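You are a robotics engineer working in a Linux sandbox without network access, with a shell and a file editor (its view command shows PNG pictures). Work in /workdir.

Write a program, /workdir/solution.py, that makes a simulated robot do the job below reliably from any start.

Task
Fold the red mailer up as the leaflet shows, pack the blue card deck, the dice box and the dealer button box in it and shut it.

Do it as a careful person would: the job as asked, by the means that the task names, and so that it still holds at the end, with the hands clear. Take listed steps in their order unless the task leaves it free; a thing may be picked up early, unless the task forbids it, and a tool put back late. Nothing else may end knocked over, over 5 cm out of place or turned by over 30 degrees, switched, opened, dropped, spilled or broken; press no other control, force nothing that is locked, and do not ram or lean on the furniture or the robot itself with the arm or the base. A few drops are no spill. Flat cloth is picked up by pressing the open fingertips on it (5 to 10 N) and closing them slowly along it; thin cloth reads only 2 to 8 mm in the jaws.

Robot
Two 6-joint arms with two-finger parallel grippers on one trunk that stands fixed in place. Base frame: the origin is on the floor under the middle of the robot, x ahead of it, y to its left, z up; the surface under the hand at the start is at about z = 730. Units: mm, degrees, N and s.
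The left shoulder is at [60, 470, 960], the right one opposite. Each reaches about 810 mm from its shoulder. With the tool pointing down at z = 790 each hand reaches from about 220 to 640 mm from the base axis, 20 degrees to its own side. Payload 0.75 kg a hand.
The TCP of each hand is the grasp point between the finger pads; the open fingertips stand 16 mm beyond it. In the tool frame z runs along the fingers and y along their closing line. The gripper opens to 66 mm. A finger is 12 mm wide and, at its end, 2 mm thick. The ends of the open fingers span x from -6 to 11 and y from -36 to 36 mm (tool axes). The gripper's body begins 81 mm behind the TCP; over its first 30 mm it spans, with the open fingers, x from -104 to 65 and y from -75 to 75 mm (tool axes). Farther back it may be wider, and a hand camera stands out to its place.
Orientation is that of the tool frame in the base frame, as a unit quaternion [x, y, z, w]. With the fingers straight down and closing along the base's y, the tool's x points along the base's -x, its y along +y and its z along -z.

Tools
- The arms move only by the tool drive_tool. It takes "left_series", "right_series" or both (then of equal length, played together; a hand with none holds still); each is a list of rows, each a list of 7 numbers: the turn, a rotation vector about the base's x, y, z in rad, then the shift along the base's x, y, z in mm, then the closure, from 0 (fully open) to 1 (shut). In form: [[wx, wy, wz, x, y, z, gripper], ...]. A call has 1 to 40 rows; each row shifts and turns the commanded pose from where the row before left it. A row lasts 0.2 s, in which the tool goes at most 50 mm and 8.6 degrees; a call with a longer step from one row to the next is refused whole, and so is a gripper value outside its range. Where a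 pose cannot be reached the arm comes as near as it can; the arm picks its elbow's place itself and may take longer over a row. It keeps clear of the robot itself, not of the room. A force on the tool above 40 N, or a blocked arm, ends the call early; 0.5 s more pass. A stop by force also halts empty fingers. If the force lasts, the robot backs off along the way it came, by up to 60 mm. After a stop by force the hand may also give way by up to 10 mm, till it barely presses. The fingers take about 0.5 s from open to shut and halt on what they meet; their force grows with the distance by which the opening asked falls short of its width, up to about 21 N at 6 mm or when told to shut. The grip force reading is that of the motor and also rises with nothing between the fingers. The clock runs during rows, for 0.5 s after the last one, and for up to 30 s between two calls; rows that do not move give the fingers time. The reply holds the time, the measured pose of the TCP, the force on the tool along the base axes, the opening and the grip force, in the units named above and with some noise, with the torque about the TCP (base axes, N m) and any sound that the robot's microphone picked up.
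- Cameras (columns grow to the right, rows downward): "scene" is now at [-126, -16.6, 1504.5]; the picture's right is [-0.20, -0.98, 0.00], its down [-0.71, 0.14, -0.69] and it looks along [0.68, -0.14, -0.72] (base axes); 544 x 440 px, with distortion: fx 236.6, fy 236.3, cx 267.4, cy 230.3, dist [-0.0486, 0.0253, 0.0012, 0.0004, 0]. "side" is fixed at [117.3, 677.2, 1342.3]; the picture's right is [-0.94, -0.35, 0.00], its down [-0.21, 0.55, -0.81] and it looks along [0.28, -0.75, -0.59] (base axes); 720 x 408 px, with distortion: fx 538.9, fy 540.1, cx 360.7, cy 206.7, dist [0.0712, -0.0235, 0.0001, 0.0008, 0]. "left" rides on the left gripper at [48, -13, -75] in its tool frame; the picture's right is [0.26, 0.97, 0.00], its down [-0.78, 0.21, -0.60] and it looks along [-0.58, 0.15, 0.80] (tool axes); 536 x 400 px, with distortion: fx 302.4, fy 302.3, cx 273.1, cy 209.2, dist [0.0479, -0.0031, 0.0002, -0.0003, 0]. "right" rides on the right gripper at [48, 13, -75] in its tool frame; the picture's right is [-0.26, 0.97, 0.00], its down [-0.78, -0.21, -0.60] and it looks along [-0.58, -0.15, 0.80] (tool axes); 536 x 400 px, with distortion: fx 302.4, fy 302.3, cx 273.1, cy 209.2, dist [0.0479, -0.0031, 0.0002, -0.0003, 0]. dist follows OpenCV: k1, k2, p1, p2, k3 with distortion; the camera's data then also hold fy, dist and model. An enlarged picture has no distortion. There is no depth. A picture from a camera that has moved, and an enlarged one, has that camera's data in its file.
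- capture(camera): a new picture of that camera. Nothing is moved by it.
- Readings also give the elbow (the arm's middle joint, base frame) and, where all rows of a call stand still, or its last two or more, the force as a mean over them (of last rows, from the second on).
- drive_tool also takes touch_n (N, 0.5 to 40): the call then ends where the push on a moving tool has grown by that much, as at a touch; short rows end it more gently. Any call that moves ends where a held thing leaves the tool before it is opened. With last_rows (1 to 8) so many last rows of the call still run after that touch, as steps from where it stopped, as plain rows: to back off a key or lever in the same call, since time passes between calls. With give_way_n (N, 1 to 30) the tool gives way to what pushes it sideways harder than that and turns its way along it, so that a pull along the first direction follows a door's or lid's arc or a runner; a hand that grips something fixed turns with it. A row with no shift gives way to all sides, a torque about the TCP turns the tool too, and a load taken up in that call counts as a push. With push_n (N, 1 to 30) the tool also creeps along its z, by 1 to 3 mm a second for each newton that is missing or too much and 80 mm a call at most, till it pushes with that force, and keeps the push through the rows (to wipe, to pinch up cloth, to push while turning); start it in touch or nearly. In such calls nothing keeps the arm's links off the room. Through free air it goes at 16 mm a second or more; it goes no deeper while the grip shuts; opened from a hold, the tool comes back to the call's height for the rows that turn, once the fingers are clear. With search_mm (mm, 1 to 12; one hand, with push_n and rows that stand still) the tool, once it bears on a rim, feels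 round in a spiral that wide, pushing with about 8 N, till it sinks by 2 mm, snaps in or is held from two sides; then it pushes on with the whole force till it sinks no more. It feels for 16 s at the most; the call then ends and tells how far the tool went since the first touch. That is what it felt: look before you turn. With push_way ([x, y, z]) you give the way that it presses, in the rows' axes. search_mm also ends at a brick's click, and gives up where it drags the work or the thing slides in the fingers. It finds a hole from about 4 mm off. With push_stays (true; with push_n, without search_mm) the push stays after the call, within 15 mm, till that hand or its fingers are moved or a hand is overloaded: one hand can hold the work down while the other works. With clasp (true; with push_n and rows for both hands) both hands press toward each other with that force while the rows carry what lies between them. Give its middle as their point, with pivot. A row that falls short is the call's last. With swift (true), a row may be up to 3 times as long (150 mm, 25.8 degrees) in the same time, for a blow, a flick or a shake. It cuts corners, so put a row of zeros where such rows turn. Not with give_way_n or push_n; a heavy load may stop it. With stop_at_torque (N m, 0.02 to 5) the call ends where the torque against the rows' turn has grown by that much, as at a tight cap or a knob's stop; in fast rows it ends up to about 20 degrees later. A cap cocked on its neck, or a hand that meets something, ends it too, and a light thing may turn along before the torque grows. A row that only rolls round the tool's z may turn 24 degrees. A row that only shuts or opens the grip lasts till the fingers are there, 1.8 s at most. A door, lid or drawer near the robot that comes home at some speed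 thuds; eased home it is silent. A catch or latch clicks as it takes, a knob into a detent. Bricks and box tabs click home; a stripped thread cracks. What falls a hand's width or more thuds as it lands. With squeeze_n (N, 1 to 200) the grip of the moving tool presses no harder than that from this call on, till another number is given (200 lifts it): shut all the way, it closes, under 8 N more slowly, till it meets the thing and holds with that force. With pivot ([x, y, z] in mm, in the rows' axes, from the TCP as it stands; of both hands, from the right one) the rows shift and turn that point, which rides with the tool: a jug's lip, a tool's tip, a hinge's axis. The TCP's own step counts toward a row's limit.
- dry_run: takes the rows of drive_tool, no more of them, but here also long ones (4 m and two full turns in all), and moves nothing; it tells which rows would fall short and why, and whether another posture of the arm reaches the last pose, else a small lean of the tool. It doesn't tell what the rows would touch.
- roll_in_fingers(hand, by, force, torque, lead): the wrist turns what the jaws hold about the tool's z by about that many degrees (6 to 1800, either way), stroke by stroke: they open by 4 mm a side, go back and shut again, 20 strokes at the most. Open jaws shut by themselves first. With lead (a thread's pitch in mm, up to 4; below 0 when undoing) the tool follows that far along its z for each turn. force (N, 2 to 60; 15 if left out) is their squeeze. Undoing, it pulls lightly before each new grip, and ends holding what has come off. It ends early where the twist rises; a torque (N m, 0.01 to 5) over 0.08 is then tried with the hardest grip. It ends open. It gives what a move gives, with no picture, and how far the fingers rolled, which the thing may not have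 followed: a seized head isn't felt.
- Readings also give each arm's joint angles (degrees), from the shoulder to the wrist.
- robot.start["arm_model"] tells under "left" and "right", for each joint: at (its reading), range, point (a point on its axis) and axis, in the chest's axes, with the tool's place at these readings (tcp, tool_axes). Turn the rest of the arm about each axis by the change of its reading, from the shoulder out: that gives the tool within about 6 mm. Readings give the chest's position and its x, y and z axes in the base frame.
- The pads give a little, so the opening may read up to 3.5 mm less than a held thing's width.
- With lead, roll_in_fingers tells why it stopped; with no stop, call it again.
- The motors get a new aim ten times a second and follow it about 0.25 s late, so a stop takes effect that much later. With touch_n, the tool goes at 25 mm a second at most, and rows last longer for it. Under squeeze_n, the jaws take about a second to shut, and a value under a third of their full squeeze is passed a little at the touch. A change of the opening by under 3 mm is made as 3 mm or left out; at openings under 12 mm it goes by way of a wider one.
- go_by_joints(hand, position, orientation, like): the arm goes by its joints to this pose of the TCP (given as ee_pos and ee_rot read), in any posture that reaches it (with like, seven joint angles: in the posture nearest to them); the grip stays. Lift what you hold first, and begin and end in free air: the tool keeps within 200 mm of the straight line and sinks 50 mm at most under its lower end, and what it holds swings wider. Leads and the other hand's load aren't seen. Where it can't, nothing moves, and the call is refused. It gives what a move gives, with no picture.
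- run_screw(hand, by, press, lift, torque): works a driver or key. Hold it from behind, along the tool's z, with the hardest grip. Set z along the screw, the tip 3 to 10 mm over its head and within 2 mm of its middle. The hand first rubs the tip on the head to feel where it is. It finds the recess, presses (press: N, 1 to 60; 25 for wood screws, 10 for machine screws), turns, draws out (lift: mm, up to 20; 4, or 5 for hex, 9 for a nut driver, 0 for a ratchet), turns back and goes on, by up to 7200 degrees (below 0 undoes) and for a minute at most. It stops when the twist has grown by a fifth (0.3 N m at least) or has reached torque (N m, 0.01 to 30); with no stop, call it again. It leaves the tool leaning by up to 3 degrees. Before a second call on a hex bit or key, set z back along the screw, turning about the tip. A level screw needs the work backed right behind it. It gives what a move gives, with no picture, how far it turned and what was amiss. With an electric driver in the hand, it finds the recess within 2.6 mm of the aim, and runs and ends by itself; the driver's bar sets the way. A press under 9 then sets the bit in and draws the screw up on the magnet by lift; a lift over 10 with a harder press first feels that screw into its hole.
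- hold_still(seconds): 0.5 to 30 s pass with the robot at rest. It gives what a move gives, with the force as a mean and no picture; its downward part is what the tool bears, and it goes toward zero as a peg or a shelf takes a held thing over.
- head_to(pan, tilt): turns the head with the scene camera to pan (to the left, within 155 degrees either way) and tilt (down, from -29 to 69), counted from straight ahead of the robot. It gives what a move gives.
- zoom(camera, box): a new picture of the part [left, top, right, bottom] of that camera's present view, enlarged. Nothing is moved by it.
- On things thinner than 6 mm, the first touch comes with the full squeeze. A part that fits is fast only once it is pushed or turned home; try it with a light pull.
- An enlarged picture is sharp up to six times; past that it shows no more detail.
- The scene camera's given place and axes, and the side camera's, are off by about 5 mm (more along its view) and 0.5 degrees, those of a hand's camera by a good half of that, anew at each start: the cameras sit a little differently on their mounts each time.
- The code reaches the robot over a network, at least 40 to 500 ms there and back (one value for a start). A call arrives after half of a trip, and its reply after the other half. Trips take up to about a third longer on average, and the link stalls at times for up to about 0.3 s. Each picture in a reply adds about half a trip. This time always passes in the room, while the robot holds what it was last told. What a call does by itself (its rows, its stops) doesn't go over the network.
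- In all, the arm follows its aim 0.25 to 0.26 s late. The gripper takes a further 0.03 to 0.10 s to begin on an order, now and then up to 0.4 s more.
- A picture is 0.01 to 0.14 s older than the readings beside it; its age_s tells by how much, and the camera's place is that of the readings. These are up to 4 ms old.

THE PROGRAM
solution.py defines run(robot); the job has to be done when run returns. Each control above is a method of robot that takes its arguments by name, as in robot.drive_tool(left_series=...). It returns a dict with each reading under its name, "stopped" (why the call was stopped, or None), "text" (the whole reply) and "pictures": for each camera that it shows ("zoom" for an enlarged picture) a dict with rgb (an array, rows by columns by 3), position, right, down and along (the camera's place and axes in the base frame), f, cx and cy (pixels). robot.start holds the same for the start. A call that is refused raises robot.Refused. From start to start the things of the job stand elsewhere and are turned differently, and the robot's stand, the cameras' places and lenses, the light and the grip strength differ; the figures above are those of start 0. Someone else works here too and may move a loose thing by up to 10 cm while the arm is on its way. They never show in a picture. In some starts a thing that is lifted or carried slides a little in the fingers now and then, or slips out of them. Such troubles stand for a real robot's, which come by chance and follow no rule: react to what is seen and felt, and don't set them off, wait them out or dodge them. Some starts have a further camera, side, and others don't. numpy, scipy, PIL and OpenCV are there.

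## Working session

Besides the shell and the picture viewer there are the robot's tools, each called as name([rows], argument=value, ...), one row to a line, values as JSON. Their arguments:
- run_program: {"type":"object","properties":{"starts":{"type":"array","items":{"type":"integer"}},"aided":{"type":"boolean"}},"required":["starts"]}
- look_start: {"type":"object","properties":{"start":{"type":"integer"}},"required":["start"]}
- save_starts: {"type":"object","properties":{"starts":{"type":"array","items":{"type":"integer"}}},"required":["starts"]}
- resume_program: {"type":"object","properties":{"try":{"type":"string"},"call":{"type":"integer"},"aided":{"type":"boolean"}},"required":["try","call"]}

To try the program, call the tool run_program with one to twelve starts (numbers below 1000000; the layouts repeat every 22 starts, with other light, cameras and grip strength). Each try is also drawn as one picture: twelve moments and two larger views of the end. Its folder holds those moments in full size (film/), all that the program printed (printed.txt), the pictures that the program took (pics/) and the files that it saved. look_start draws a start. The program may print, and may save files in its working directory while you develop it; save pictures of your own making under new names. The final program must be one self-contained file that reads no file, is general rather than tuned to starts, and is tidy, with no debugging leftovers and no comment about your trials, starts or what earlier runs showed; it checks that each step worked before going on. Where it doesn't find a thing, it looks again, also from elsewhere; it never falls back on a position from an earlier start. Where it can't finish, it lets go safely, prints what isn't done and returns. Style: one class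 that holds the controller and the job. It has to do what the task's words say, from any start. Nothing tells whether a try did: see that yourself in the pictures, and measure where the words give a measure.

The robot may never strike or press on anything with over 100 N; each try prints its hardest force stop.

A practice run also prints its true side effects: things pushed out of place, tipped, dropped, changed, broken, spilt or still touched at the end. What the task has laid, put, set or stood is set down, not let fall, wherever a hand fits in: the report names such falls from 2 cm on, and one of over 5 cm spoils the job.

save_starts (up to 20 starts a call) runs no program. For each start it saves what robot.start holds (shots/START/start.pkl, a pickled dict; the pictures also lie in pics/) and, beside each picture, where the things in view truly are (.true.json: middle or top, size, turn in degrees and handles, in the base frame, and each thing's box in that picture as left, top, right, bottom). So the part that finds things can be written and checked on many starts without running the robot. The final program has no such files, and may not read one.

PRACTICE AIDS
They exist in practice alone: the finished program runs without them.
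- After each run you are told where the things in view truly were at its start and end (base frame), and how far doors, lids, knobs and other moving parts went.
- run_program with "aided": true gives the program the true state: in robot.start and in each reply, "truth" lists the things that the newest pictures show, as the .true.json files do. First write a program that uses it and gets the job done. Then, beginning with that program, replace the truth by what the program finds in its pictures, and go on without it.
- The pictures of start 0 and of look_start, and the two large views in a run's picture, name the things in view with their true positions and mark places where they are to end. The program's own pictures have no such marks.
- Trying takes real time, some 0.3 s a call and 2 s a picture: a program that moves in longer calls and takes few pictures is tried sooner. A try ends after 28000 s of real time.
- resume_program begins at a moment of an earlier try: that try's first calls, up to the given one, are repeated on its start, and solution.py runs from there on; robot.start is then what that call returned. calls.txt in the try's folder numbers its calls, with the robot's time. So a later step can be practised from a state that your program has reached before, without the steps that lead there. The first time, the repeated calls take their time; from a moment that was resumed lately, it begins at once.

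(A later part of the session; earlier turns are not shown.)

```bash
cd /workdir && wc -l src/*.py && cat src/a_head.py
```

```text
  434 src/a_head.py
  166 src/b_motion.py
  200 src/c_see.py
  149 src/d_job.py
   83 src/dev_tail.py
  206 src/e_fold.py
  322 src/f_walls.py
   49 src/z_end.py
 1609 total
"""Folds the red mailer, packs the three things into it and shuts it.

Lengths are in mm, forces in N. The mailer's own axes have their origin under the middle of its floor:
u runs toward the lid, v to the left and w up. A waypoint is (position, orientation, closure, force).
"""
from functools import partial

import cv2
import numpy as np
from scipy.ndimage import map_coordinates
from scipy.optimize import least_squares
from scipy.spatial.transform import Rotation

SIDE = {'left': 1, 'right': -1}
OTHER = {'left': 'right', 'right': 'left'}
TABLE = 730.0
UP = np.array([0.0, 0.0, 1.0])

# The arm: link lengths, and per joint its friction band, its sag under weight and its give under a push.
UPPER, UPPER_BEND, FORE, HAND = np.hypot(300, 60), np.arctan2(60, 300), 300.0, 199.75
PLAY = np.radians([0.29, 0.63, 0.38, 0.12, 0.12, 0.27])
SAG = np.radians([0, 0.21, 0.15, 1.1, 0.3, 0])
GIVE = 1 / np.array([100.0, 265, 300, 100, 80, 20])
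OPENING, TIP = 66.0, 16.0
PLATE_EDGE = [(183, -900, 810), (183, 900, 810), (0, 900, 810), (0, -900, 810)]


def unit(v):
    v = np.asarray(v, float)
    return v / np.linalg.norm(v)


def turn(vector):
    return cv2.Rodrigues(np.asarray(vector, float))[0]


def turn_of(matrix):
    return Rotation.from_matrix(matrix).as_rotvec()


def rot_x(a):
    c, s = np.cos(a), np.sin(a)
    return np.array([[1, 0, 0], [0, c, -s], [0, s, c]])


def rot_y(a):
    c, s = np.cos(a), np.sin(a)
    return np.array([[c, 0, s], [0, 1, 0], [-s, 0, c]])


def rot_z(a):
    c, s = np.cos(a), np.sin(a)
    return np.array([[c, -s, 0], [s, c, 0], [0, 0, 1]])


def frame(z, y):
    """The tool's orientation with its fingers along z, closing as nearly along y as may be."""
    z = unit(z)
    y = unit(np.asarray(y, float) - z * np.dot(y, z))
    return np.column_stack([np.cross(y, z), y, z])


def lean(tilt, toward):
    """The direction that leans from straight down by `tilt` degrees toward the bearing `toward`."""
    t, a = np.radians([tilt, toward])
    return np.array([np.sin(t) * np.cos(a), np.sin(t) * np.sin(a), -np.cos(t)])


def wrap(angle, period=360):
    return (angle + period / 2) % period - period / 2


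def chain(hand, q):
    """The TCP, the tool's orientation, and a point on and the direction of each joint's axis."""
    s = -SIDE[hand]
    shoulder_turn = rot_z(s * q[0])
    fore_turn = shoulder_turn @ rot_y(q[1] + q[2])
    wrist_turn = fore_turn @ rot_z(s * q[3])
    R = wrist_turn @ rot_y(q[4]) @ rot_z(s * q[5])
    shoulder = np.array([60.0, -470.0 * s, 960.0])
    elbow = shoulder + (shoulder_turn @ rot_y(q[1] + UPPER_BEND))[:, 2] * UPPER
    wrist = elbow + fore_turn[:, 2] * FORE
    axes = [s * UP, shoulder_turn[:, 1], shoulder_turn[:, 1], s * fore_turn[:, 2], wrist_turn[:, 1], s * R[:, 2]]
    return wrist + R[:, 2] * HAND, R, np.array([shoulder, shoulder, elbow, wrist, wrist, wrist]), np.array(axes)


def forward(hand, q):
    return chain(hand, q)[:2]


def inverse(hand, p, R):
    s = -SIDE[hand]
    w = p - R[:, 2] * HAND - [60.0, -470.0 * s, 960.0]
    heading, out = np.arctan2(w[1], w[0]), np.hypot(w[0], w[1])
    bend = np.arccos(np.clip((w @ w - UPPER ** 2 - FORE ** 2) / (2 * UPPER * FORE), -1, 1))
    slant = np.arctan2(out, w[2]) - np.arctan2(FORE * np.sin(bend), UPPER + FORE * np.cos(bend))
    M = (rot_z(heading) @ rot_y(slant + bend)).T @ R
    return np.array([s * heading, slant - UPPER_BEND, bend + UPPER_BEND, s * np.arctan2(M[1, 2], M[0, 2]),
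                     np.arccos(np.clip(M[2, 2], -1, 1)), s * np.arctan2(M[2, 1], -M[2, 0])])


def weight_torque(hand, q):
    """The torque (N m) of the arm's own weight at each joint."""
    p, R, at, axes = chain(hand, q)
    torque = np.zeros(6)
    for centre, mass, n in (((at[1] + at[2]) / 2, 0.9, 2), ((at[2] + at[3]) / 2, 0.7, 3),
                            (p + R @ [-15, 0, -110], 0.7, 6)):
        arm = centre - at[:n]
        torque[:n] += (axes[:n, 0] * arm[:, 1] - axes[:n, 1] * arm[:, 0]) * mass * 9.81e-3
    return torque


def bent(hand, q, errors):
    """The tool's true pose at the joint readings q. Errors: six offsets, six flexes, the shoulder's shift."""
    p, R = forward(hand, q + errors[:6] - errors[6:12] * weight_torque(hand, q))
    return p + errors[12:15], R


def blank_panels():
    """name: (parent, point on the crease, crease axis, outline), all in the flat blank's axes."""
    def both(half):
        return half + [(u, -v) for u, v in half[::-1]]
    panels = {
        'floor': (None, (0, 0), (0, 1), both([(-59, 98), (59, 98)])),
        'front': ('floor', (-59, 0), (0, 1), both([(-115, 0), (-118, 8), (-126.4, 12.5), (-126.4, 95), (-59, 95)])),
        'back': ('floor', (59, 0), (0, -1), both([(59, 95), (127, 95)])),
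        'lid': ('back', (127, 0), (0, -1), both([(127, 87), (241.5, 87)])),
        'tuck': ('lid', (241.5, 0), (0, -1), both([(241.5, 82), (283, 82.2), (292.7, 79.3), (300, 72), (303, 62.5)]))}
    ear = [(61.5, 95), (62.5, 146), (67, 150.6), (108.7, 150.6), (122.8, 126), (124, 95)]
    wing = [(128.5, 87), (131.6, 98), (137.4, 110), (146.5, 122), (161.4, 135), (178, 145.8), (213.3, 145.8), (234.6, 87)]
    for hand, s in SIDE.items():
        for name, parent, crease, outline in (
                ('front ear', 'front', 95, [(-u, v) for u, v in ear]),
                ('back ear', 'back', 95, ear),
                ('wing', 'lid', 87, wing),
                ('outer', 'floor', 98.3, [(-60, 98), (-60, 166.3), (60, 166.3), (60, 98)]),
                ('top', hand + ' outer', 166.3, [(-56, 166.3), (-56, 173.1), (56, 173.1), (56, 166.3)]),
                ('inner', hand + ' top', 173.1, [(-56, 173.1), (-53, 240), (53, 240), (56, 173.1)])):
            panels[hand + ' ' + name] = (parent, (0, s * crease), (s, 0), [(u, s * v) for u, v in outline])
    return panels


PANELS = blank_panels()
CREASES = list(PANELS)[1:]
CARD = 3.0


def fold(angles):
    """Each panel's turn and shift in the mailer's axes, for crease angles in degrees."""
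    placed = {}
    for name, (parent, point, axis, _) in PANELS.items():
        R0, p0 = placed[parent] if parent else (np.eye(3), UP * CARD / 2)
        R = turn(np.radians(angles.get(name, 0)) * np.array([*axis, 0.0]))
        point = np.array([*point, 0.0])
        placed[name] = R0 @ R, p0 + R0 @ (point - R @ point)
    return placed


def outline_samples(pitch=4.0):
    """Short pieces of all outlines: their panel, middle, half length, outward normal and if they show the flutes."""
    pieces = []
    for k, (name, (_, _, _, outline)) in enumerate(PANELS.items()):
        corners = np.array(outline, 'f4')
        sense = np.sign(cv2.contourArea(corners, True))
        for a, b in zip(corners, np.roll(corners, -1, 0)):
            n = int(np.ceil(np.linalg.norm(b - a) / pitch))
            for t in (np.arange(n) + 0.5) / n:
                middle, out = a + (b - a) * t, sense * unit([b[1] - a[1], a[0] - b[0]])
                beyond = tuple(map(float, middle + out))
                crease = any(cv2.pointPolygonTest(np.array(p[3], 'f4'), beyond, False) > 0 for p in PANELS.values())
                pieces.append((k, [*middle, 0], [*(b - a) / n / 2, 0], [*out, 0], not crease and abs(out[0]) > 0.6))
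    return [np.array(column) for column in zip(*pieces)]


def panel_tables():
    """A raster of each panel's area in the flat blank, and which creases carry which panel."""
    areas, carried = np.zeros((len(PANELS), 640, 640), 'u1'), np.zeros((len(PANELS), len(CREASES)))
    for k, name in enumerate(PANELS):
        cv2.fillPoly(areas[k], [np.round(np.array(PANELS[name][3]) + 320).astype('i4')], 1)
        while name != 'floor':
            carried[k, CREASES.index(name)] = 1
            name = PANELS[name][0]
    return areas, carried


EDGE_OF, EDGE_AT, EDGE_HALF, EDGE_OUT, EDGE_FLUTED = outline_samples()
AREAS, CARRIED = panel_tables()


def placed_panels(state):
    """All panels' turns and shifts in the base frame. A state is x, y, heading and the crease angles."""
    M = rot_z(np.radians(state[2]))
    turns, shifts = zip(*fold(dict(zip(CREASES, state[3:]))).values())
    return M @ np.array(turns), np.array(shifts) @ M.T + [state[0], state[1], TABLE]


def project(view, points):
    d = (np.asarray(points, float) - view['place']) @ view['axes'].T
    return view['centre'] + view['f'] * d[..., :2] / np.maximum(d[..., 2:], 5)


def shifted(view, by):
    """The view with its camera shifted by by[:3] and turned by by[3:]."""
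    return dict(view, place=view['place'] + by[:3], axes=view['axes'] @ turn(by[3:]).T)


def true_camera(view, errors):
    """A camera's true place and axes. A hand's errors are those of its arm, then of its camera's mount."""
    place, axes = view['given']
    if view['camera'] == 'scene':
        return place + errors[:3], axes @ turn(errors[3:]).T
    (read_p, read_R), (p, R) = forward(view['camera'], view['joints']), bent(view['camera'], view['joints'], errors)
    return p + R @ (read_R.T @ (place - read_p) + errors[15:18]), axes @ read_R @ turn(errors[18:]).T @ R.T


def overhead(view, middle, size, pitch, angle=0.0):
    """The view redrawn as from straight above: the level plane round `middle` at `pitch` mm a pixel."""
    c, s = np.cos(np.radians(angle)), np.sin(np.radians(angle))
    size = tuple(int(side / pitch) for side in size)
    plan = dict(place=view['place'], axes=np.array([[c, s, 0], [s, -c, 0], [0, 0, -1]]), centre=np.zeros(2),
                f=(view['place'][2] - middle[2]) / pitch)
    plan['centre'] = (np.array(size) - 1) / 2 - project(plan, middle)
    to_plan, to_view = (np.array([[v['f'], 0, v['centre'][0]], [0, v['f'], v['centre'][1]], [0, 0, 1]]) @ v['axes']
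                        for v in (plan, view))
    for key in ('rgb', 'card', 'clear'):
        plan[key] = cv2.warpPerspective(view[key], to_plan @ np.linalg.inv(to_view), size)
    return plan


def on_level(view, pixel, z):
    ray = np.array([*(np.asarray(pixel) - view['centre']) / view['f'], 1]) @ view['axes']
    return view['place'] + ray * (z - view['place'][2]) / ray[2]


def draw_mailer(view, state, fine=2):
    """The card as the view would show it (1 red, 0 not), with its edge pieces and which of them are in sight."""
    turns, shifts = placed_panels(state)
    height, width = view['clear'].shape
    image = np.zeros((height * fine, width * fine), 'u1')

    def pixels(points):
        return np.round((np.clip(project(view, points), -2000, 2000) * fine + (fine - 1) / 2) * 16).astype('i4')

    for R, p, (_, _, _, outline) in zip(turns, shifts, PANELS.values()):
        middle = np.array(outline) @ R[:, :2].T + p
        upper, lower = pixels(middle + R[:, 2] * CARD / 2), pixels(middle - R[:, 2] * CARD / 2)
        rims = np.stack([upper, np.roll(upper, 1, 0), np.roll(lower, 1, 0), lower], 1)
        for polygon in (upper, lower, *rims):
            cv2.fillPoly(image, [polygon], 255, shift=4)
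    slit = int(2 * fine * view['f'] / max(80, (shifts[0] - view['place']) @ view['axes'][2]))
    image = cv2.morphologyEx(image, cv2.MORPH_CLOSE, np.ones((2 * slit + 1, 2 * slit + 1), 'u1'))
    at, half, out = (np.einsum('nij,nj->ni', turns[EDGE_OF], v) for v in (EDGE_AT, EDGE_HALF, EDGE_OUT))
    at += shifts[EDGE_OF]
    ray = at - view['place']
    seen = ray @ view['axes'][2] > 30
    for k, (R, p) in enumerate(zip(turns, shifts)):
        reach = ((p - view['place']) @ R[:, 2]) / (ray @ R[:, 2] + 1e-9)
        hit = np.clip((view['place'] + ray * reach[:, None] - p) @ R[:, :2] + 320.5, 0, 639).astype(int)
        seen &= ~((reach > 0) & ((1 - reach) * np.linalg.norm(ray, axis=1) > 3) & (AREAS[k, hit[:, 1], hit[:, 0]] > 0))
    cut = seen & EDGE_FLUTED & ((ray * out).sum(1) < 0) & (at[:, 2] > TABLE + 6)
    across = turns[EDGE_OF, :, 2] * CARD * 0.4
    corners = np.stack([at + half + across, at - half + across, at - half - across, at + half - across], 1)
    cv2.fillPoly(image, list(pixels(corners[cut])), 80, shift=4)
    return cv2.resize(image, (width, height), interpolation=cv2.INTER_AREA).astype('f4') / 255, at, half, seen


def blur(image, sigma):
    return cv2.GaussianBlur(image, (0, 0), sigma)


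def match_edges(view, state, scale, reach):
    """Slides the drawn edges across the picture: the pieces that were found, where, and their normals."""
    drawn, at, half, seen = draw_mailer(view, state)
    pieces = np.nonzero(seen)[0]
    middle = project(view, at[pieces])
    normal = (project(view, at[pieces] + half[pieces]) - middle)[:, ::-1] * [1, -1]
    normal /= np.linalg.norm(normal, axis=1, keepdims=True) + 1e-9
    n = int(reach / scale * 2)

    def profile(image, count):
        along = middle[:, None] + normal[:, None] * (np.arange(-count, count + 1) * scale / 2)[:, None]
        return map_coordinates(image, [along[..., 1], along[..., 0]], order=1)

    pattern = profile(blur(drawn, 0.8 * scale), 8)
    shown, clear = (np.lib.stride_tricks.sliding_window_view(profile(image, n + 8), 17, axis=1)
                    for image in (blur(view['card'], 0.5 * scale), view['clear']))
    cost = (clear * (shown - pattern[:, None]) ** 2).mean(2) + (1 - clear.mean(2)) * pattern.var(1)[:, None] * 0.8
    rows = np.arange(len(pieces))
    best = (cost + pattern.var(1)[:, None] * 0.3 * np.linspace(-1, 1, 2 * n + 1) ** 2).argmin(1)
    inner = np.clip(best, 1, 2 * n - 1)
    before, here, after = (cost[rows, inner + k] for k in (-1, 0, 1))
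    offset = (inner - n + np.clip((before - after) / (2 * (before - 2 * here + after) + 1e-9), -1, 1)) * scale / 2
    centred = np.abs(np.diff(pattern[:, 4:13], axis=1)).sum(1) > 0.3
    usable = centred & (clear[rows, best].min(1) > 0.9) & (clear[:, n, 8] > 0.5)
    found = usable & (best == inner) & (here < 0.7 * pattern.var(1))
    return pieces[found], (middle + normal * offset[:, None])[found], normal[found], usable.sum()


def edge_misses(view, state, pieces, targets, normals):
    """How far the pieces lie from their matches, and how that changes with the state and with the camera."""
    turns, shifts = placed_panels(state)
    at = np.einsum('nij,nj->ni', turns[EDGE_OF[pieces]], EDGE_AT[pieces]) + shifts[EDGE_OF[pieces]]
    d = (at - view['place']) @ view['axes'].T
    pull = np.c_[normals, -(normals * d[:, :2]).sum(1) / d[:, 2]] * (view['f'] / d[:, 2:]) @ view['axes']
    hinge = np.array([R @ [*p[1], 0] for R, p in zip(turns, PANELS.values())]) + shifts
    axis = np.array([R @ [*p[2], 0] for R, p in zip(turns, PANELS.values())])
    swing = np.einsum('nki,ni->nk', np.cross(axis[1:], at[:, None] - hinge[1:]), pull) * CARRIED[EDGE_OF[pieces]]
    by_state = np.c_[pull[:, :2], np.radians(np.c_[np.cross(at - shifts[0], pull)[:, 2], swing])]
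    by_camera = -np.c_[pull, np.cross(at - view['place'], pull)]
    return ((project(view, at) - targets) * normals).sum(1), by_state, by_camera


def fit_mailer(views, state, spread, passes, expected=None):
    """Fits the state, and each camera's error, to the views; `spread` is how far each value may be expected to stray.

    Gives the state, the cameras' errors, their joint covariance, and the number and share of the edges that fit."""
    n = len(state)
    prior = np.r_[state if expected is None else expected, np.zeros(6 * len(views))]
    stiffness = np.diag(1 / np.concatenate([spread, *(view['spread'] for view in views)]) ** 2)
    x = np.r_[state, prior[n:]]
    for scale, reach in passes:
        matches = [match_edges(shifted(view, x[n + 6 * k:][:6]), x[:n], scale, reach) for k, view in enumerate(views)]
        for width in (reach / 2, reach / 4, reach / 6, reach / 6):
            normal, gradient, good = stiffness.copy(), stiffness @ (x - prior), 0
            for k, (view, match) in enumerate(zip(views, matches)):
                miss, by_state, by_camera = edge_misses(shifted(view, x[n + 6 * k:][:6]), x[:n], *match[:3])
                slope = np.zeros((len(miss), len(x)))
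                slope[:, :n], slope[:, n + 6 * k:n + 6 * k + 6] = by_state, by_camera
                weight = 0.4 / scale ** 2 / (1 + (miss / (1.5 * width)) ** 2) ** 2
                normal += slope.T * weight @ slope
                gradient += slope.T @ (weight * miss)
                good += int((np.abs(miss) < 1.5).sum())
            x = x - np.linalg.solve(normal, gradient)
    return x[:n], x[n:].reshape(-1, 6), np.linalg.inv(normal), good, good / max(1, sum(m[3] for m in matches))


def mismatch(views, state):
    """How much of the views the drawn card gets wrong, in mm² at the mailer."""
    total = 0.0
    for view in views:
        wrong = blur((draw_mailer(view, state, 1)[0] - view['card']) * view['clear'], 1.2) ** 2
        total += wrong.sum() * (np.linalg.norm(view['place'] - [*state[:2], TABLE]) / view['f']) ** 2
    return total


def search_mailer(view, state, headings):
    """The place and heading at which the mailer, folded as in `state`, covers the most card and the least else."""
    plan = overhead(view, np.array([330.0, 0.0, TABLE]), (1100, 1500), 4)
    evidence = (2 * plan['card'] - 1) * plan['clear']
    best = (-np.inf, state)
    for heading in headings:
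        trial = np.r_[330.0, 0.0, heading, state[3:]]
        drawn = draw_mailer(plan, trial, 1)[0]
        x, y, w, h = cv2.boundingRect((drawn > 0).astype('u1'))
        _, score, _, (i, j) = cv2.minMaxLoc(cv2.matchTemplate(evidence, drawn[y:y + h, x:x + w], cv2.TM_CCORR))
        if score > best[0]:
            best = score, trial + np.r_[4 * (i - x), -4 * (j - y), np.zeros(len(state) - 2)]
    return best[1]


def block(x, y, z):
    return np.array([(a, b, c) for a in np.linspace(*x, 3) for b in np.linspace(*y, 3) for c in np.linspace(*z, 3)])


def hand_parts(hand, opening):
    """Convex pieces that hold the gripper, as points in the tool's axes."""
    finger = np.vstack([block((-7, 11), (-1, 3), (TIP, TIP)), block((-27, 27), (-1, 25), (-80, -42))])
    finger[:, 1] += opening / 2
    return [finger, finger * [1, -1, 1], block((-29, 29), (-76, 76), (-102, -76)),
            np.vstack([block((-107, -55), (-24, 24), (-130, -82)), block((-30, 0), (-20, 20), (-150, -100))]),
            np.vstack([block((42, 67), (2, 27), (-97, -70)), block((10, 20), (0, 15), (-110, -95))]) * [1, -SIDE[hand], 1],
            block((-42, 32), (-36, 36), (-225, -100))]


# The things to pack: their size, where each goes in the mailer, and how well a picture must match its top.
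THINGS = {'blue card deck': (89, 58, 18), 'dice box': (88, 36, 18), 'dealer button box': (54, 54, 17)}
BERTHS = {'blue card deck': (0, 28, 3), 'dice box': (0, -38, 3), 'dealer button box': (0, 28, 21)}
LIKENESS = {'blue card deck': 0.62, 'dice box': 0.64, 'dealer button box': 0.82}


def thing_top(name, pitch):
    """The print on a thing's top, its length along the columns."""
    length, width = THINGS[name][:2]
    v, u = np.mgrid[0.25 - width / 2:width / 2:0.5, 0.25 - length / 2:length / 2:0.5]

    def box(half_length, half_width, middle=0):
        return (np.abs(u) < half_length) & (np.abs(v - middle) < half_width)

    white = (200, 200, 200)
    if name == 'blue card deck':
        ground = (45, 75, 150)
        marks = [(box(38, 25), white), (box(32, 19), ground), (box(28, 16), white), (box(26.5, 14.5), ground),
                 (np.hypot(u, v) < 10.5, white)]
    elif name == 'dice box':
        ground = (200, 195, 175)
        marks = [(box(37, 6.2, 6.5) & (np.abs(wrap(u, 15.3)) < 6.2), (170, 55, 60)),
                 (box(37, 2, 6.5) & (np.abs(wrap(u, 15.3)) < 2), ground), (box(35, 4, -10), (140, 137, 125))]
    else:
        ground = (45, 45, 50)
        marks = [(np.hypot(u, v) < 23, white), (box(18, 3.5), (130, 130, 130))]
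    top = np.full((*u.shape, 3), ground, 'f4')
    for where, colour in marks:
        top[where] = colour
    return cv2.resize(blur(top, 1.6), (int(length / pitch), int(width / pitch)), interpolation=cv2.INTER_AREA)


def match_thing(view, name, middle, span, pitch, angles):
    """The best match of a thing's top within `span` of `middle` (its top's height): the score, and x, y, bearing."""
    top, best = thing_top(name, pitch), (-1.0, None)
    filled = np.where(view['clear'][..., None] > 0.5, view['rgb'], np.median(view['rgb'], (0, 1))).astype('f4')
    view = dict(view, rgb=blur(filled, max(0.3, 0.4 * pitch * view['f'] / np.linalg.norm(view['place'] - middle))))
    for angle in angles:
        plan = overhead(view, middle, np.array(THINGS[name][:2]) + 2 * span, pitch, angle)
        scores = cv2.matchTemplate(plan['rgb'], top, cv2.TM_CCOEFF_NORMED)
        scores *= cv2.matchTemplate(plan['clear'], np.ones_like(top[..., 0]), cv2.TM_CCORR) > 0.7 * top[..., 0].size
        _, score, _, corner = cv2.minMaxLoc(scores)
        if score > best[0]:
            best = score, np.r_[on_level(plan, corner + (np.array(top.shape[1::-1]) - 1) / 2, middle[2])[:2], angle]
    return best


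# Poses of the left hand from which it looks at the flat blank to find its own errors: place, fingers, closing line.
SURVEY = [((420, 280, 890), (0.34, -0.93, -0.17), (-0.76, -0.37, 0.54)),
          ((400, 130, 890), (-0.66, -0.38, -0.64), (-0.44, 0.89, -0.08)),
          ((280, 30, 905), (0.06, -0.07, -1.0), (-0.17, 0.98, -0.08)),
          ((380, 80, 890), (0.54, 0.45, -0.71), (0.64, -0.77, 0.0)),
          ((440, 100, 925), (0.06, -0.07, -1.0), (0.17, -0.98, 0.08)),
          ((320, 180, 915), (0.0, -0.5, -0.87), (0.77, 0.56, -0.32)),
          ((310, 270, 890), (-0.17, -0.97, -0.17), (-0.56, 0.24, -0.79))]
ARM_SPREAD = np.r_[np.radians([2] * 6), np.radians([0.01, 0.15, 0.15, 0.4, 0.4, 0.4]), 2, 2, 2]
CAMERA_SPREAD = {'hand': np.repeat([2.5, np.radians(0.35)], 3), 'scene': np.repeat([6, np.radians(0.6)], 3)}
FIRST_PASSES = [(6, 48), (4, 28), (2, 12), (1, 6), (1, 4)]
FAR_LIMIT = 606
CROSSWISE, SQUARE = np.array([355.0, -10.0, 89.0]), np.array([358.0, 0.0, 0.0])
```

```bash
cd /workdir && cat src/b_motion.py src/c_see.py
```

```text
class Packer:
    """Drives the two arms, keeps track of the mailer and does the job."""

    def __init__(self, robot):
        self.robot = robot
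        self.now = robot.start
        self.errors = {'left': np.zeros(21), 'right': np.zeros(21), 'scene': np.zeros(6)}
        self.press = {h: np.zeros(3) for h in SIDE}
        self.grip = {h: 1 - self.width(h) / OPENING for h in SIDE}
        self.command, self.aim, self.wish, self.way = {}, {}, {}, {}
        for h in SIDE:
            self.resync(h)
        self.scene = None
        self.state = np.zeros(3 + len(CREASES))
        self.slack = np.full(len(CREASES), 0.3)
        self.things = {}
        self.clicks = 0
        self.exits = {}
        self.slant = 0

    # ---- Moving the arms

    def joints(self, hand):
        return np.radians(np.delete(self.now[hand + '_joint angles'], 2))

    def width(self, hand):
        return self.now[hand + '_gripper_width']

    def pose(self, hand):
        return bent(hand, self.joints(hand), self.errors[hand])

    def resync(self, hand, sagging=True):
        """Takes up the arm's command anew from its readings, as after a stop."""
        q = self.joints(hand)
        self.command[hand] = forward(hand, q + sagging * SAG * weight_torque(hand, q))
        self.aim[hand], self.wish[hand], self.way[hand] = self.pose(hand), q, np.zeros(6)
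        self.press[hand] = np.zeros(3)

    def steps(self, hand, path, speed, spin):
        """Cuts a path of waypoints into steps of one row each."""
        (p, R), g, f = self.aim[hand], self.grip[hand], self.press[hand]
        out = []
        for p1, R1, g1, f1 in path:
            g1 = g if g1 is None else g1
            f1 = -f1 * UP if np.isscalar(f1) else np.asarray(f1, float)
            q, q1 = inverse(hand, p, R), inverse(hand, p1, R1)
            w = turn_of(R1 @ R.T)
            by_joints = np.degrees(np.linalg.norm(w)) > 35 or abs(q1[5] - q[5]) > np.pi
            swing = np.degrees(max(np.linalg.norm(w), by_joints * abs(q1[5] - q[5]) * 1.2))
            n = int(np.ceil(max(np.linalg.norm(p1 - p) / speed, swing / spin, np.linalg.norm(f1 - f) / 5, 1)))
            for k in np.arange(1, n + 1) / n:
                Rk = forward(hand, q + (q1 - q) * k)[1] if by_joints else turn(w * k) @ R
                out.append((p + (p1 - p) * k, Rk, g1, f + (f1 - f) * k))
            p, R, g, f = p1, R1, g1, f1
        return out

    def rows(self, hand, steps):
        """Rows that bring the true tool to the steps, making up for the joints' errors, sag, friction and give."""
        rows, errors = [], self.errors[hand]
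        for p, R, g, f in steps:
            q = inverse(hand, p - errors[12:15], R)
            load = weight_torque(hand, q)
            _, _, at, axes = chain(hand, q)
            push = np.cross(axes, p + R[:, 2] * TIP - at) @ f / 1000
            q = q - errors[:6] + errors[6:12] * load
            self.way[hand] = np.clip(self.way[hand] + (q - self.wish[hand]) / np.radians(0.1), -1, 1)
            goal_p, goal_R = forward(hand, q + SAG * load + PLAY * self.way[hand] + GIVE * push)
            last_p, last_R = self.command[hand]
            w, d = turn_of(goal_R @ last_R.T), goal_p - last_p
            w, d = w / max(1, np.linalg.norm(w) / 0.149), d / max(1, np.linalg.norm(d) / 49.5)
            rows.append([float(x) for x in (*w, *d, np.clip(g, 0, 1))])
            self.command[hand] = last_p + d, turn(w) @ last_R
            self.wish[hand], self.aim[hand], self.grip[hand], self.press[hand] = q, (p, R), g, f
        return rows

    def move(self, paths, speed=25, spin=6, rest=0, **options):
        """Plays a path for each hand in `paths`. A stop by force raises InterruptedError."""
        steps = {h: self.steps(h, path, speed, spin) for h, path in paths.items()}
        n = max(len(s) for s in steps.values()) + rest
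        for i in range(0, n, 40):
            series = {h + '_series': self.rows(h, (s + s[-1:] * n)[i:min(n, i + 40)]) for h, s in steps.items()}
            try:
                self.now = self.robot.drive_tool(**series, **options)
            except self.robot.Refused as reason:
                for h in steps:
                    self.resync(h)
                raise InterruptedError from reason
            text, stopped = self.now['text'], self.now['stopped']
            self.clicks += text.count('click')
            blocked = bool(stopped) and 'held thing' not in text
            if stopped or 'out of reach' in text:
                for h in steps:
                    self.resync(h, not blocked)
                if blocked:
                    raise InterruptedError
                if stopped:
                    return self.move({h: self.remaining(h, s[i:]) for h, s in steps.items()}, speed, spin, rest, **options)

    def remaining(self, hand, steps):
        """The steps from the one nearest to the tool on."""
        away = [np.linalg.norm(step[0] - self.aim[hand][0]) for step in steps]
        return steps[np.argmin(away):] if steps else [(*self.aim[hand], None, 0)]

    def learn(self, hand):
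        """Folds what the joints missed in free air into the command."""
        miss = np.clip(self.joints(hand) - self.wish[hand], -0.02, 0.02)
        self.command[hand] = forward(hand, inverse(hand, *self.command[hand]) + miss * np.abs(self.way[hand]))
        self.wish[hand] = self.wish[hand] + miss

    def miss(self, hand):
        return self.pose(hand)[0] - self.aim[hand][0]

    def goto(self, paths, tolerance=3.0, tries=2, **options):
        """A move through free air that is corrected till it ends within the tolerance."""
        for _ in range(tries + 1):
            self.move(paths, **options)
            for h in paths:
                self.learn(h)
            paths = {h: [(*self.aim[h], None, 0)] for h in paths if np.linalg.norm(self.miss(h)) > tolerance}
            options = {'rest': 1}
            if not paths:
                break

    def point(self, uvw):
        """A point given in the mailer's axes, in the base frame."""
        return rot_z(np.radians(self.state[2])) @ np.asarray(uvw, float) + [*self.state[:2], TABLE]

    def local(self, point):
        return (point - self.point((0, 0, 0))) @ rot_z(np.radians(self.state[2]))

    def at(self, uvw, fingers, closing, grip=1, finger=0, force=0):
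        """The waypoint with a fingertip at uvw: that on the tool's side `finger` (1 or -1), or their middle (0).

        All is in the mailer's axes; a force that is a plain number presses down."""
        M = rot_z(np.radians(self.state[2]))
        R = M @ frame(fingers, closing)
        force = force if np.isscalar(force) else M @ np.asarray(force, float)
        return self.point(uvw) - R @ [0, finger * OPENING / 2 * (1 - grip), TIP], R, grip, force

    def on(self, panel, angles, point, fingers, closing, grip=1, finger=0, force=0):
        """Like `at`, but with place and directions in the axes of a panel, folded with these angles."""
        R, p = fold(self.angles(angles))[panel]
        return self.at(R @ point + p, R @ fingers, R @ closing, grip, finger, force)

    def tip(self, hand, finger=0):
        """Where that fingertip truly is, in the mailer's axes."""
        p, R = self.pose(hand)
        return self.local(p + R @ [0, finger * self.width(hand) / 2, TIP])

    def retire(self, *hands, out=400, ahead=300):
        """Takes the hands up and aside, out of the head camera's way."""
        paths = {}
        for h in hands:
            p, R = self.aim[h]
            aside = np.array([ahead, SIDE[h] * out, 930.0])
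            paths[h] = [(np.array([*p[:2], max(p[2], 880)]), R, None, 0), (aside, frame(-UP, (0, 1, 0)), None, 0)]
        self.move(paths, speed=35, spin=8)

    def release(self, *hands):
        """Takes the hands off the work, by the way out noted for them or else backward, and retires them."""
        for h in hands:
            p, R = self.aim[h]
            self.move({h: self.exits.pop(h, None) or [(p - 50 * R[:, 2], R, None, 0)]}, speed=14, squeeze_n=200)
        self.retire(*hands)

    # ---- Seeing

    def robot_pieces(self):
        """Convex clouds of points that hold both arms and the plate that they stand on."""
        pieces = [np.array(PLATE_EDGE)]
        for h in SIDE:
            p, R = self.pose(h)
            pieces += [part @ R.T + p for part in hand_parts(h, self.width(h))]
            shoulder, _, elbow, wrist = chain(h, self.joints(h))[2][:4]
            for a, b in ((shoulder, elbow), (elbow, wrist)):
                pieces.append(np.vstack([block((-38, 38), (-38, 38), (-38, 38)) + c for c in np.linspace(a, b, 4)]))
        return pieces

    def view(self, camera, picture):
        """A picture without distortion, with its camera's true place, its map of red card and its clear pixels."""
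        rgb, f, centre = picture['rgb'].astype('f4'), picture['f'], np.array([picture['cx'], picture['cy']])
        clear = np.ones(rgb.shape[:2], 'f4')
        if 'dist' in picture:
            lens, ideal = (np.array([[f, 0, centre[0]], [0, fy, centre[1]], [0, 0, 1]]) for fy in (picture['fy'], f))
            rgb, clear = (cv2.undistort(image, lens, np.asarray(picture['dist']), None, ideal) for image in (rgb, clear))
        given = picture['position'], np.array([picture[k] for k in ('right', 'down', 'along')])
        q = self.joints(camera) if camera in SIDE else None
        view = dict(camera=camera, rgb=rgb, f=f, centre=centre, given=given, joints=q,
                    spread=np.repeat([1.5, 0.006] if camera in SIDE else [0.05, 0.0001], 3))
        view['place'], view['axes'] = true_camera(view, self.errors[camera])
        for piece in self.robot_pieces():
            ahead = piece[(piece - view['place']) @ view['axes'][2] > 12]
            if len(ahead) > 2:
                cv2.fillConvexPoly(clear, cv2.convexHull(np.round(project(view, ahead)).astype('i4')), 0)
        view['clear'] = cv2.erode(clear, np.ones((7, 7), 'u1'))
        redness = (rgb[..., 0] - rgb[..., 1]) / (rgb[..., 0] + rgb[..., 1] + 8)
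        shown = redness[view['clear'] > 0.5]
        red, plain = np.median(np.r_[shown[shown > 0.34], 0.5]), np.median(np.r_[shown[shown < 0.12], 0.0])
        view['card'] = np.clip((redness - plain) / (red - plain) * 1.4 - 0.2, 0, 1).astype('f4')
        return view

    def capture(self, camera):
        return self.view(camera, self.robot.capture(camera=camera)['pictures'][camera])

    def enlarge(self, points, margin=30):
        """The head camera's enlarged view of the given points."""
        whole, seen = self.scene['size'], project(self.scene, points)
        part = max((np.ptp(seen, axis=0) + margin * self.scene['f'] / 450) / whole)
        half = whole / 2 * min(part, 1)
        middle = np.clip((seen.min(0) + seen.max(0)) / 2, half, whole - half)
        box = [float(x) for x in (*middle - half, *middle + half)]
        return self.view('scene', self.robot.zoom(camera='scene', box=box)['pictures']['zoom'])

    def mailer_view(self, margin=30):
        turns, shifts = placed_panels(self.state)
        corners = np.vstack([np.array(p[3]) @ R[:, :2].T + s for p, R, s in zip(PANELS.values(), turns, shifts)])
        corners = np.vstack([corners, *(self.point((0, 0, 0)) + [0, 200 * s, 0] for s in SIDE.values())])
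        return self.enlarge(np.maximum(corners, [220, -2000, 0]), margin)

    def table_view(self):
        return self.enlarge(block((220, 620), (-430, 430), (TABLE, TABLE)))

    def angle(self, crease):
        return self.state[3 + CREASES.index(crease)]

    def angles(self, changes=()):
        return {**dict(zip(CREASES, self.state[3:])), **dict(changes)}

    def spot(self, panel, point, changes=()):
        R, p = fold(self.angles(changes))[panel]
        return R @ point + p

    def expect(self, angles, slack=8):
        """Notes the angles at which creases should now stand, and how surely, for the next look to start from."""
        for crease, angle in angles.items():
            self.state[3 + CREASES.index(crease)] = angle
            self.slack[CREASES.index(crease)] = slack

    def settle(self, views, state, ranges):
        """Fits the mailer near `state`, trying each crease in `ranges` at all of its angles there."""
        expected, spread = state, np.r_[15, 15, 6, self.slack]
        state = fit_mailer(views, state, np.r_[spread[:3], np.minimum(self.slack, 1.5)], [(4, 32), (2, 12)])[0]
        for _ in range(2):
            for crease, (low, high) in ranges.items():
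                k = 3 + CREASES.index(crease)
                trials = np.tile(state, (int((high - low) / 5) + 2, 1))
                trials[1:, k] = np.linspace(low, high, len(trials) - 1)
                state = min(trials, key=lambda trial: mismatch(views, trial) + 1.5 * abs(trial[k] - expected[k]))
            state, _, _, good, share = fit_mailer(views, state, spread, [(3, 18), (2, 10), (1, 6), (1, 4)])
        return state, share * (good > 50)

    def look(self, ranges=None, hands=()):
        """Brings the mailer's state up to date; where it isn't found as expected, it is searched for."""
        ranges = ranges or {}
        for attempt in range(3):
            views = [self.mailer_view(30 + 60 * attempt)] + [self.capture(h) for h in (SIDE if attempt else hands)]
            state, share = self.settle(views, self.state, ranges)
            if share < 0.68:
                headings = self.state[2] + np.arange(-48, 49, 6)
                other = self.settle(views, search_mailer(self.table_view(), self.state, headings), ranges)
                state, share = max((state, share), other, key=lambda fit: fit[1])
            if share > 0.55:
                self.state = state
                return
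        raise RuntimeError('the mailer is not seen as it should be')

    def hover(self, paths_of, tolerance=6):
        """Brings hands over the mailer and looks again; tells if it still lies where it did."""
        before = self.state[:3].copy()
        self.goto(paths_of, tolerance, speed=30, spin=8)
        self.look()
        return np.abs(self.state[:3] - before).max() < 8

    def find_blank(self):
        """Finds the flat blank anywhere on the table; gives the head camera's view of it."""
        for _ in range(3):
            self.state = search_mailer(self.table_view(), self.state, range(-180, 180, 6))
            view = self.mailer_view(50)
            view['spread'] = CAMERA_SPREAD['scene']
            self.state, _, _, good, share = fit_mailer([view], self.state, np.r_[30, 30, 10, self.slack], FIRST_PASSES)
            if good > 100 and share > 0.6:
                return view
        raise RuntimeError('the flat mailer is not found')

    def sighting(self, view):
        """Where a camera truly is by its view of the flat blank, and how firmly that is known; None if unclear."""
        place, axes = true_camera(view, self.errors[view['camera']])
        view = dict(view, place=place, axes=axes, spread=np.repeat([20, 0.07], 3))
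        for nudge in np.vstack([np.zeros(3), axes * 0.09, axes * -0.09]):
            start = shifted(view, np.r_[0, 0, 0, nudge])
            _, error, cover, good, share = fit_mailer([start], self.state, np.full(len(self.state), 1e-3), FIRST_PASSES)
            if good > 60 and share > 0.75:
                found = shifted(start, error[0])
                scatter = np.diag(np.repeat([0.5, 0.002], 3) ** 2) * (view['camera'] in SIDE)
                return view, found['place'], found['axes'], np.linalg.inv(np.linalg.cholesky(cover[-6:, -6:] + scatter))

    def solve_errors(self, views):
        """Sets the errors of arms and cameras, and the blank's pose, that best explain the views; tells if they do."""
        sightings = [s for s in map(self.sighting, views) if s]
        spread = np.r_[np.tile(np.r_[ARM_SPREAD, CAMERA_SPREAD['hand']], 2), CAMERA_SPREAD['scene'], 15, 15, 2]
        middle = np.array([*self.state[:2], 0])

        def split(x):
            left, right, scene, blank = np.split(x * spread, [21, 42, 48])
            return {'left': left, 'right': right, 'scene': scene}, blank

        def misses(x):
            errors, blank = split(x)
            M, out = rot_z(np.radians(blank[2])), []
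            for view, place, axes, firmness in sightings:
                p, A = true_camera(view, errors[view['camera']])
                out.append(firmness @ np.r_[p - M @ (place - middle) - middle - [*blank[:2], 0], turn_of(A.T @ axes @ M.T)])
            return np.array(out)

        x, weights = np.zeros(len(spread)), np.ones((len(sightings), 1))
        for _ in range(3):
            x = least_squares(lambda x: np.r_[x, (misses(x) * weights).ravel()], x, method='lm', ftol=1e-3).x
            weights = 1 / np.sqrt(1 + (misses(x) ** 2).mean(1, keepdims=True) / 3)
        self.errors, blank = split(x)
        self.state[:3] += blank
        sound = [s[0]['camera'] for s, weight in zip(sightings, weights) if weight > 0.6]
        return 'scene' in sound and min(map(sound.count, SIDE)) >= 5

    def calibrate(self):
        """Each hand looks at the flat blank from several poses, which tells where hands and cameras truly are."""
        self.robot.head_to(pan=0, tilt=58)
        self.retire(*SIDE)
        whole = self.capture('scene')
        self.scene = {key: whole[key] for key in ('place', 'axes', 'f', 'centre')}
        self.scene['size'] = np.array(whole['clear'].shape[::-1], float)
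        for _ in range(4):
            views = [self.find_blank()]
            across = np.clip(self.point((70, 0, 0))[1], -60, 60)
            for hand, s in SIDE.items():
                mirror = np.array([1, s, 1])
                for place, fingers, closing in SURVEY:
                    goal = place * mirror + [0, across, 0], frame(fingers * mirror, closing * mirror * s), 0, 0
                    self.move({hand: [goal]}, speed=35, spin=8, rest=2)
                    views.append(self.capture(hand))
                self.retire(hand)
            before = self.state.copy()
            self.find_blank()
            if np.abs(self.state - before)[:3].max() < 2.5:
                self.solve_errors(views)
                sound = self.solve_errors(views)
                self.aim = {h: self.pose(h) for h in SIDE}
                if sound:
                    return True
        raise RuntimeError('the hands could not be calibrated on the flat mailer')

    def find_thing(self, name):
        """Searches the table for a thing; gives its x, y and bearing."""
        top = TABLE + THINGS[name][2]
        sides = (1, -1) if self.things.get(name, (0, 1 if name == 'blue card deck' else -1))[1] > 0 else (-1, 1)
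        for attempt in range(3):
            for s in sides:
                view = self.enlarge(block((200, 640), (-30 * s, 640 * s), (top, top)), 0)
                _, rough = match_thing(view, name, np.array([400, 300 * s, top]), 340, 2.5, range(0, 360, 10))
                score, found = match_thing(view, name, np.array([*rough[:2], top]), 8, 1, rough[2] + np.arange(-10, 11, 2))
                if score > LIKENESS[name]:
                    self.things[name] = found
                    return found
            self.retire(*SIDE, out=(500, 180, 330)[attempt], ahead=(230, 250, 480)[attempt])
        raise RuntimeError(f'the {name} is not found')
```

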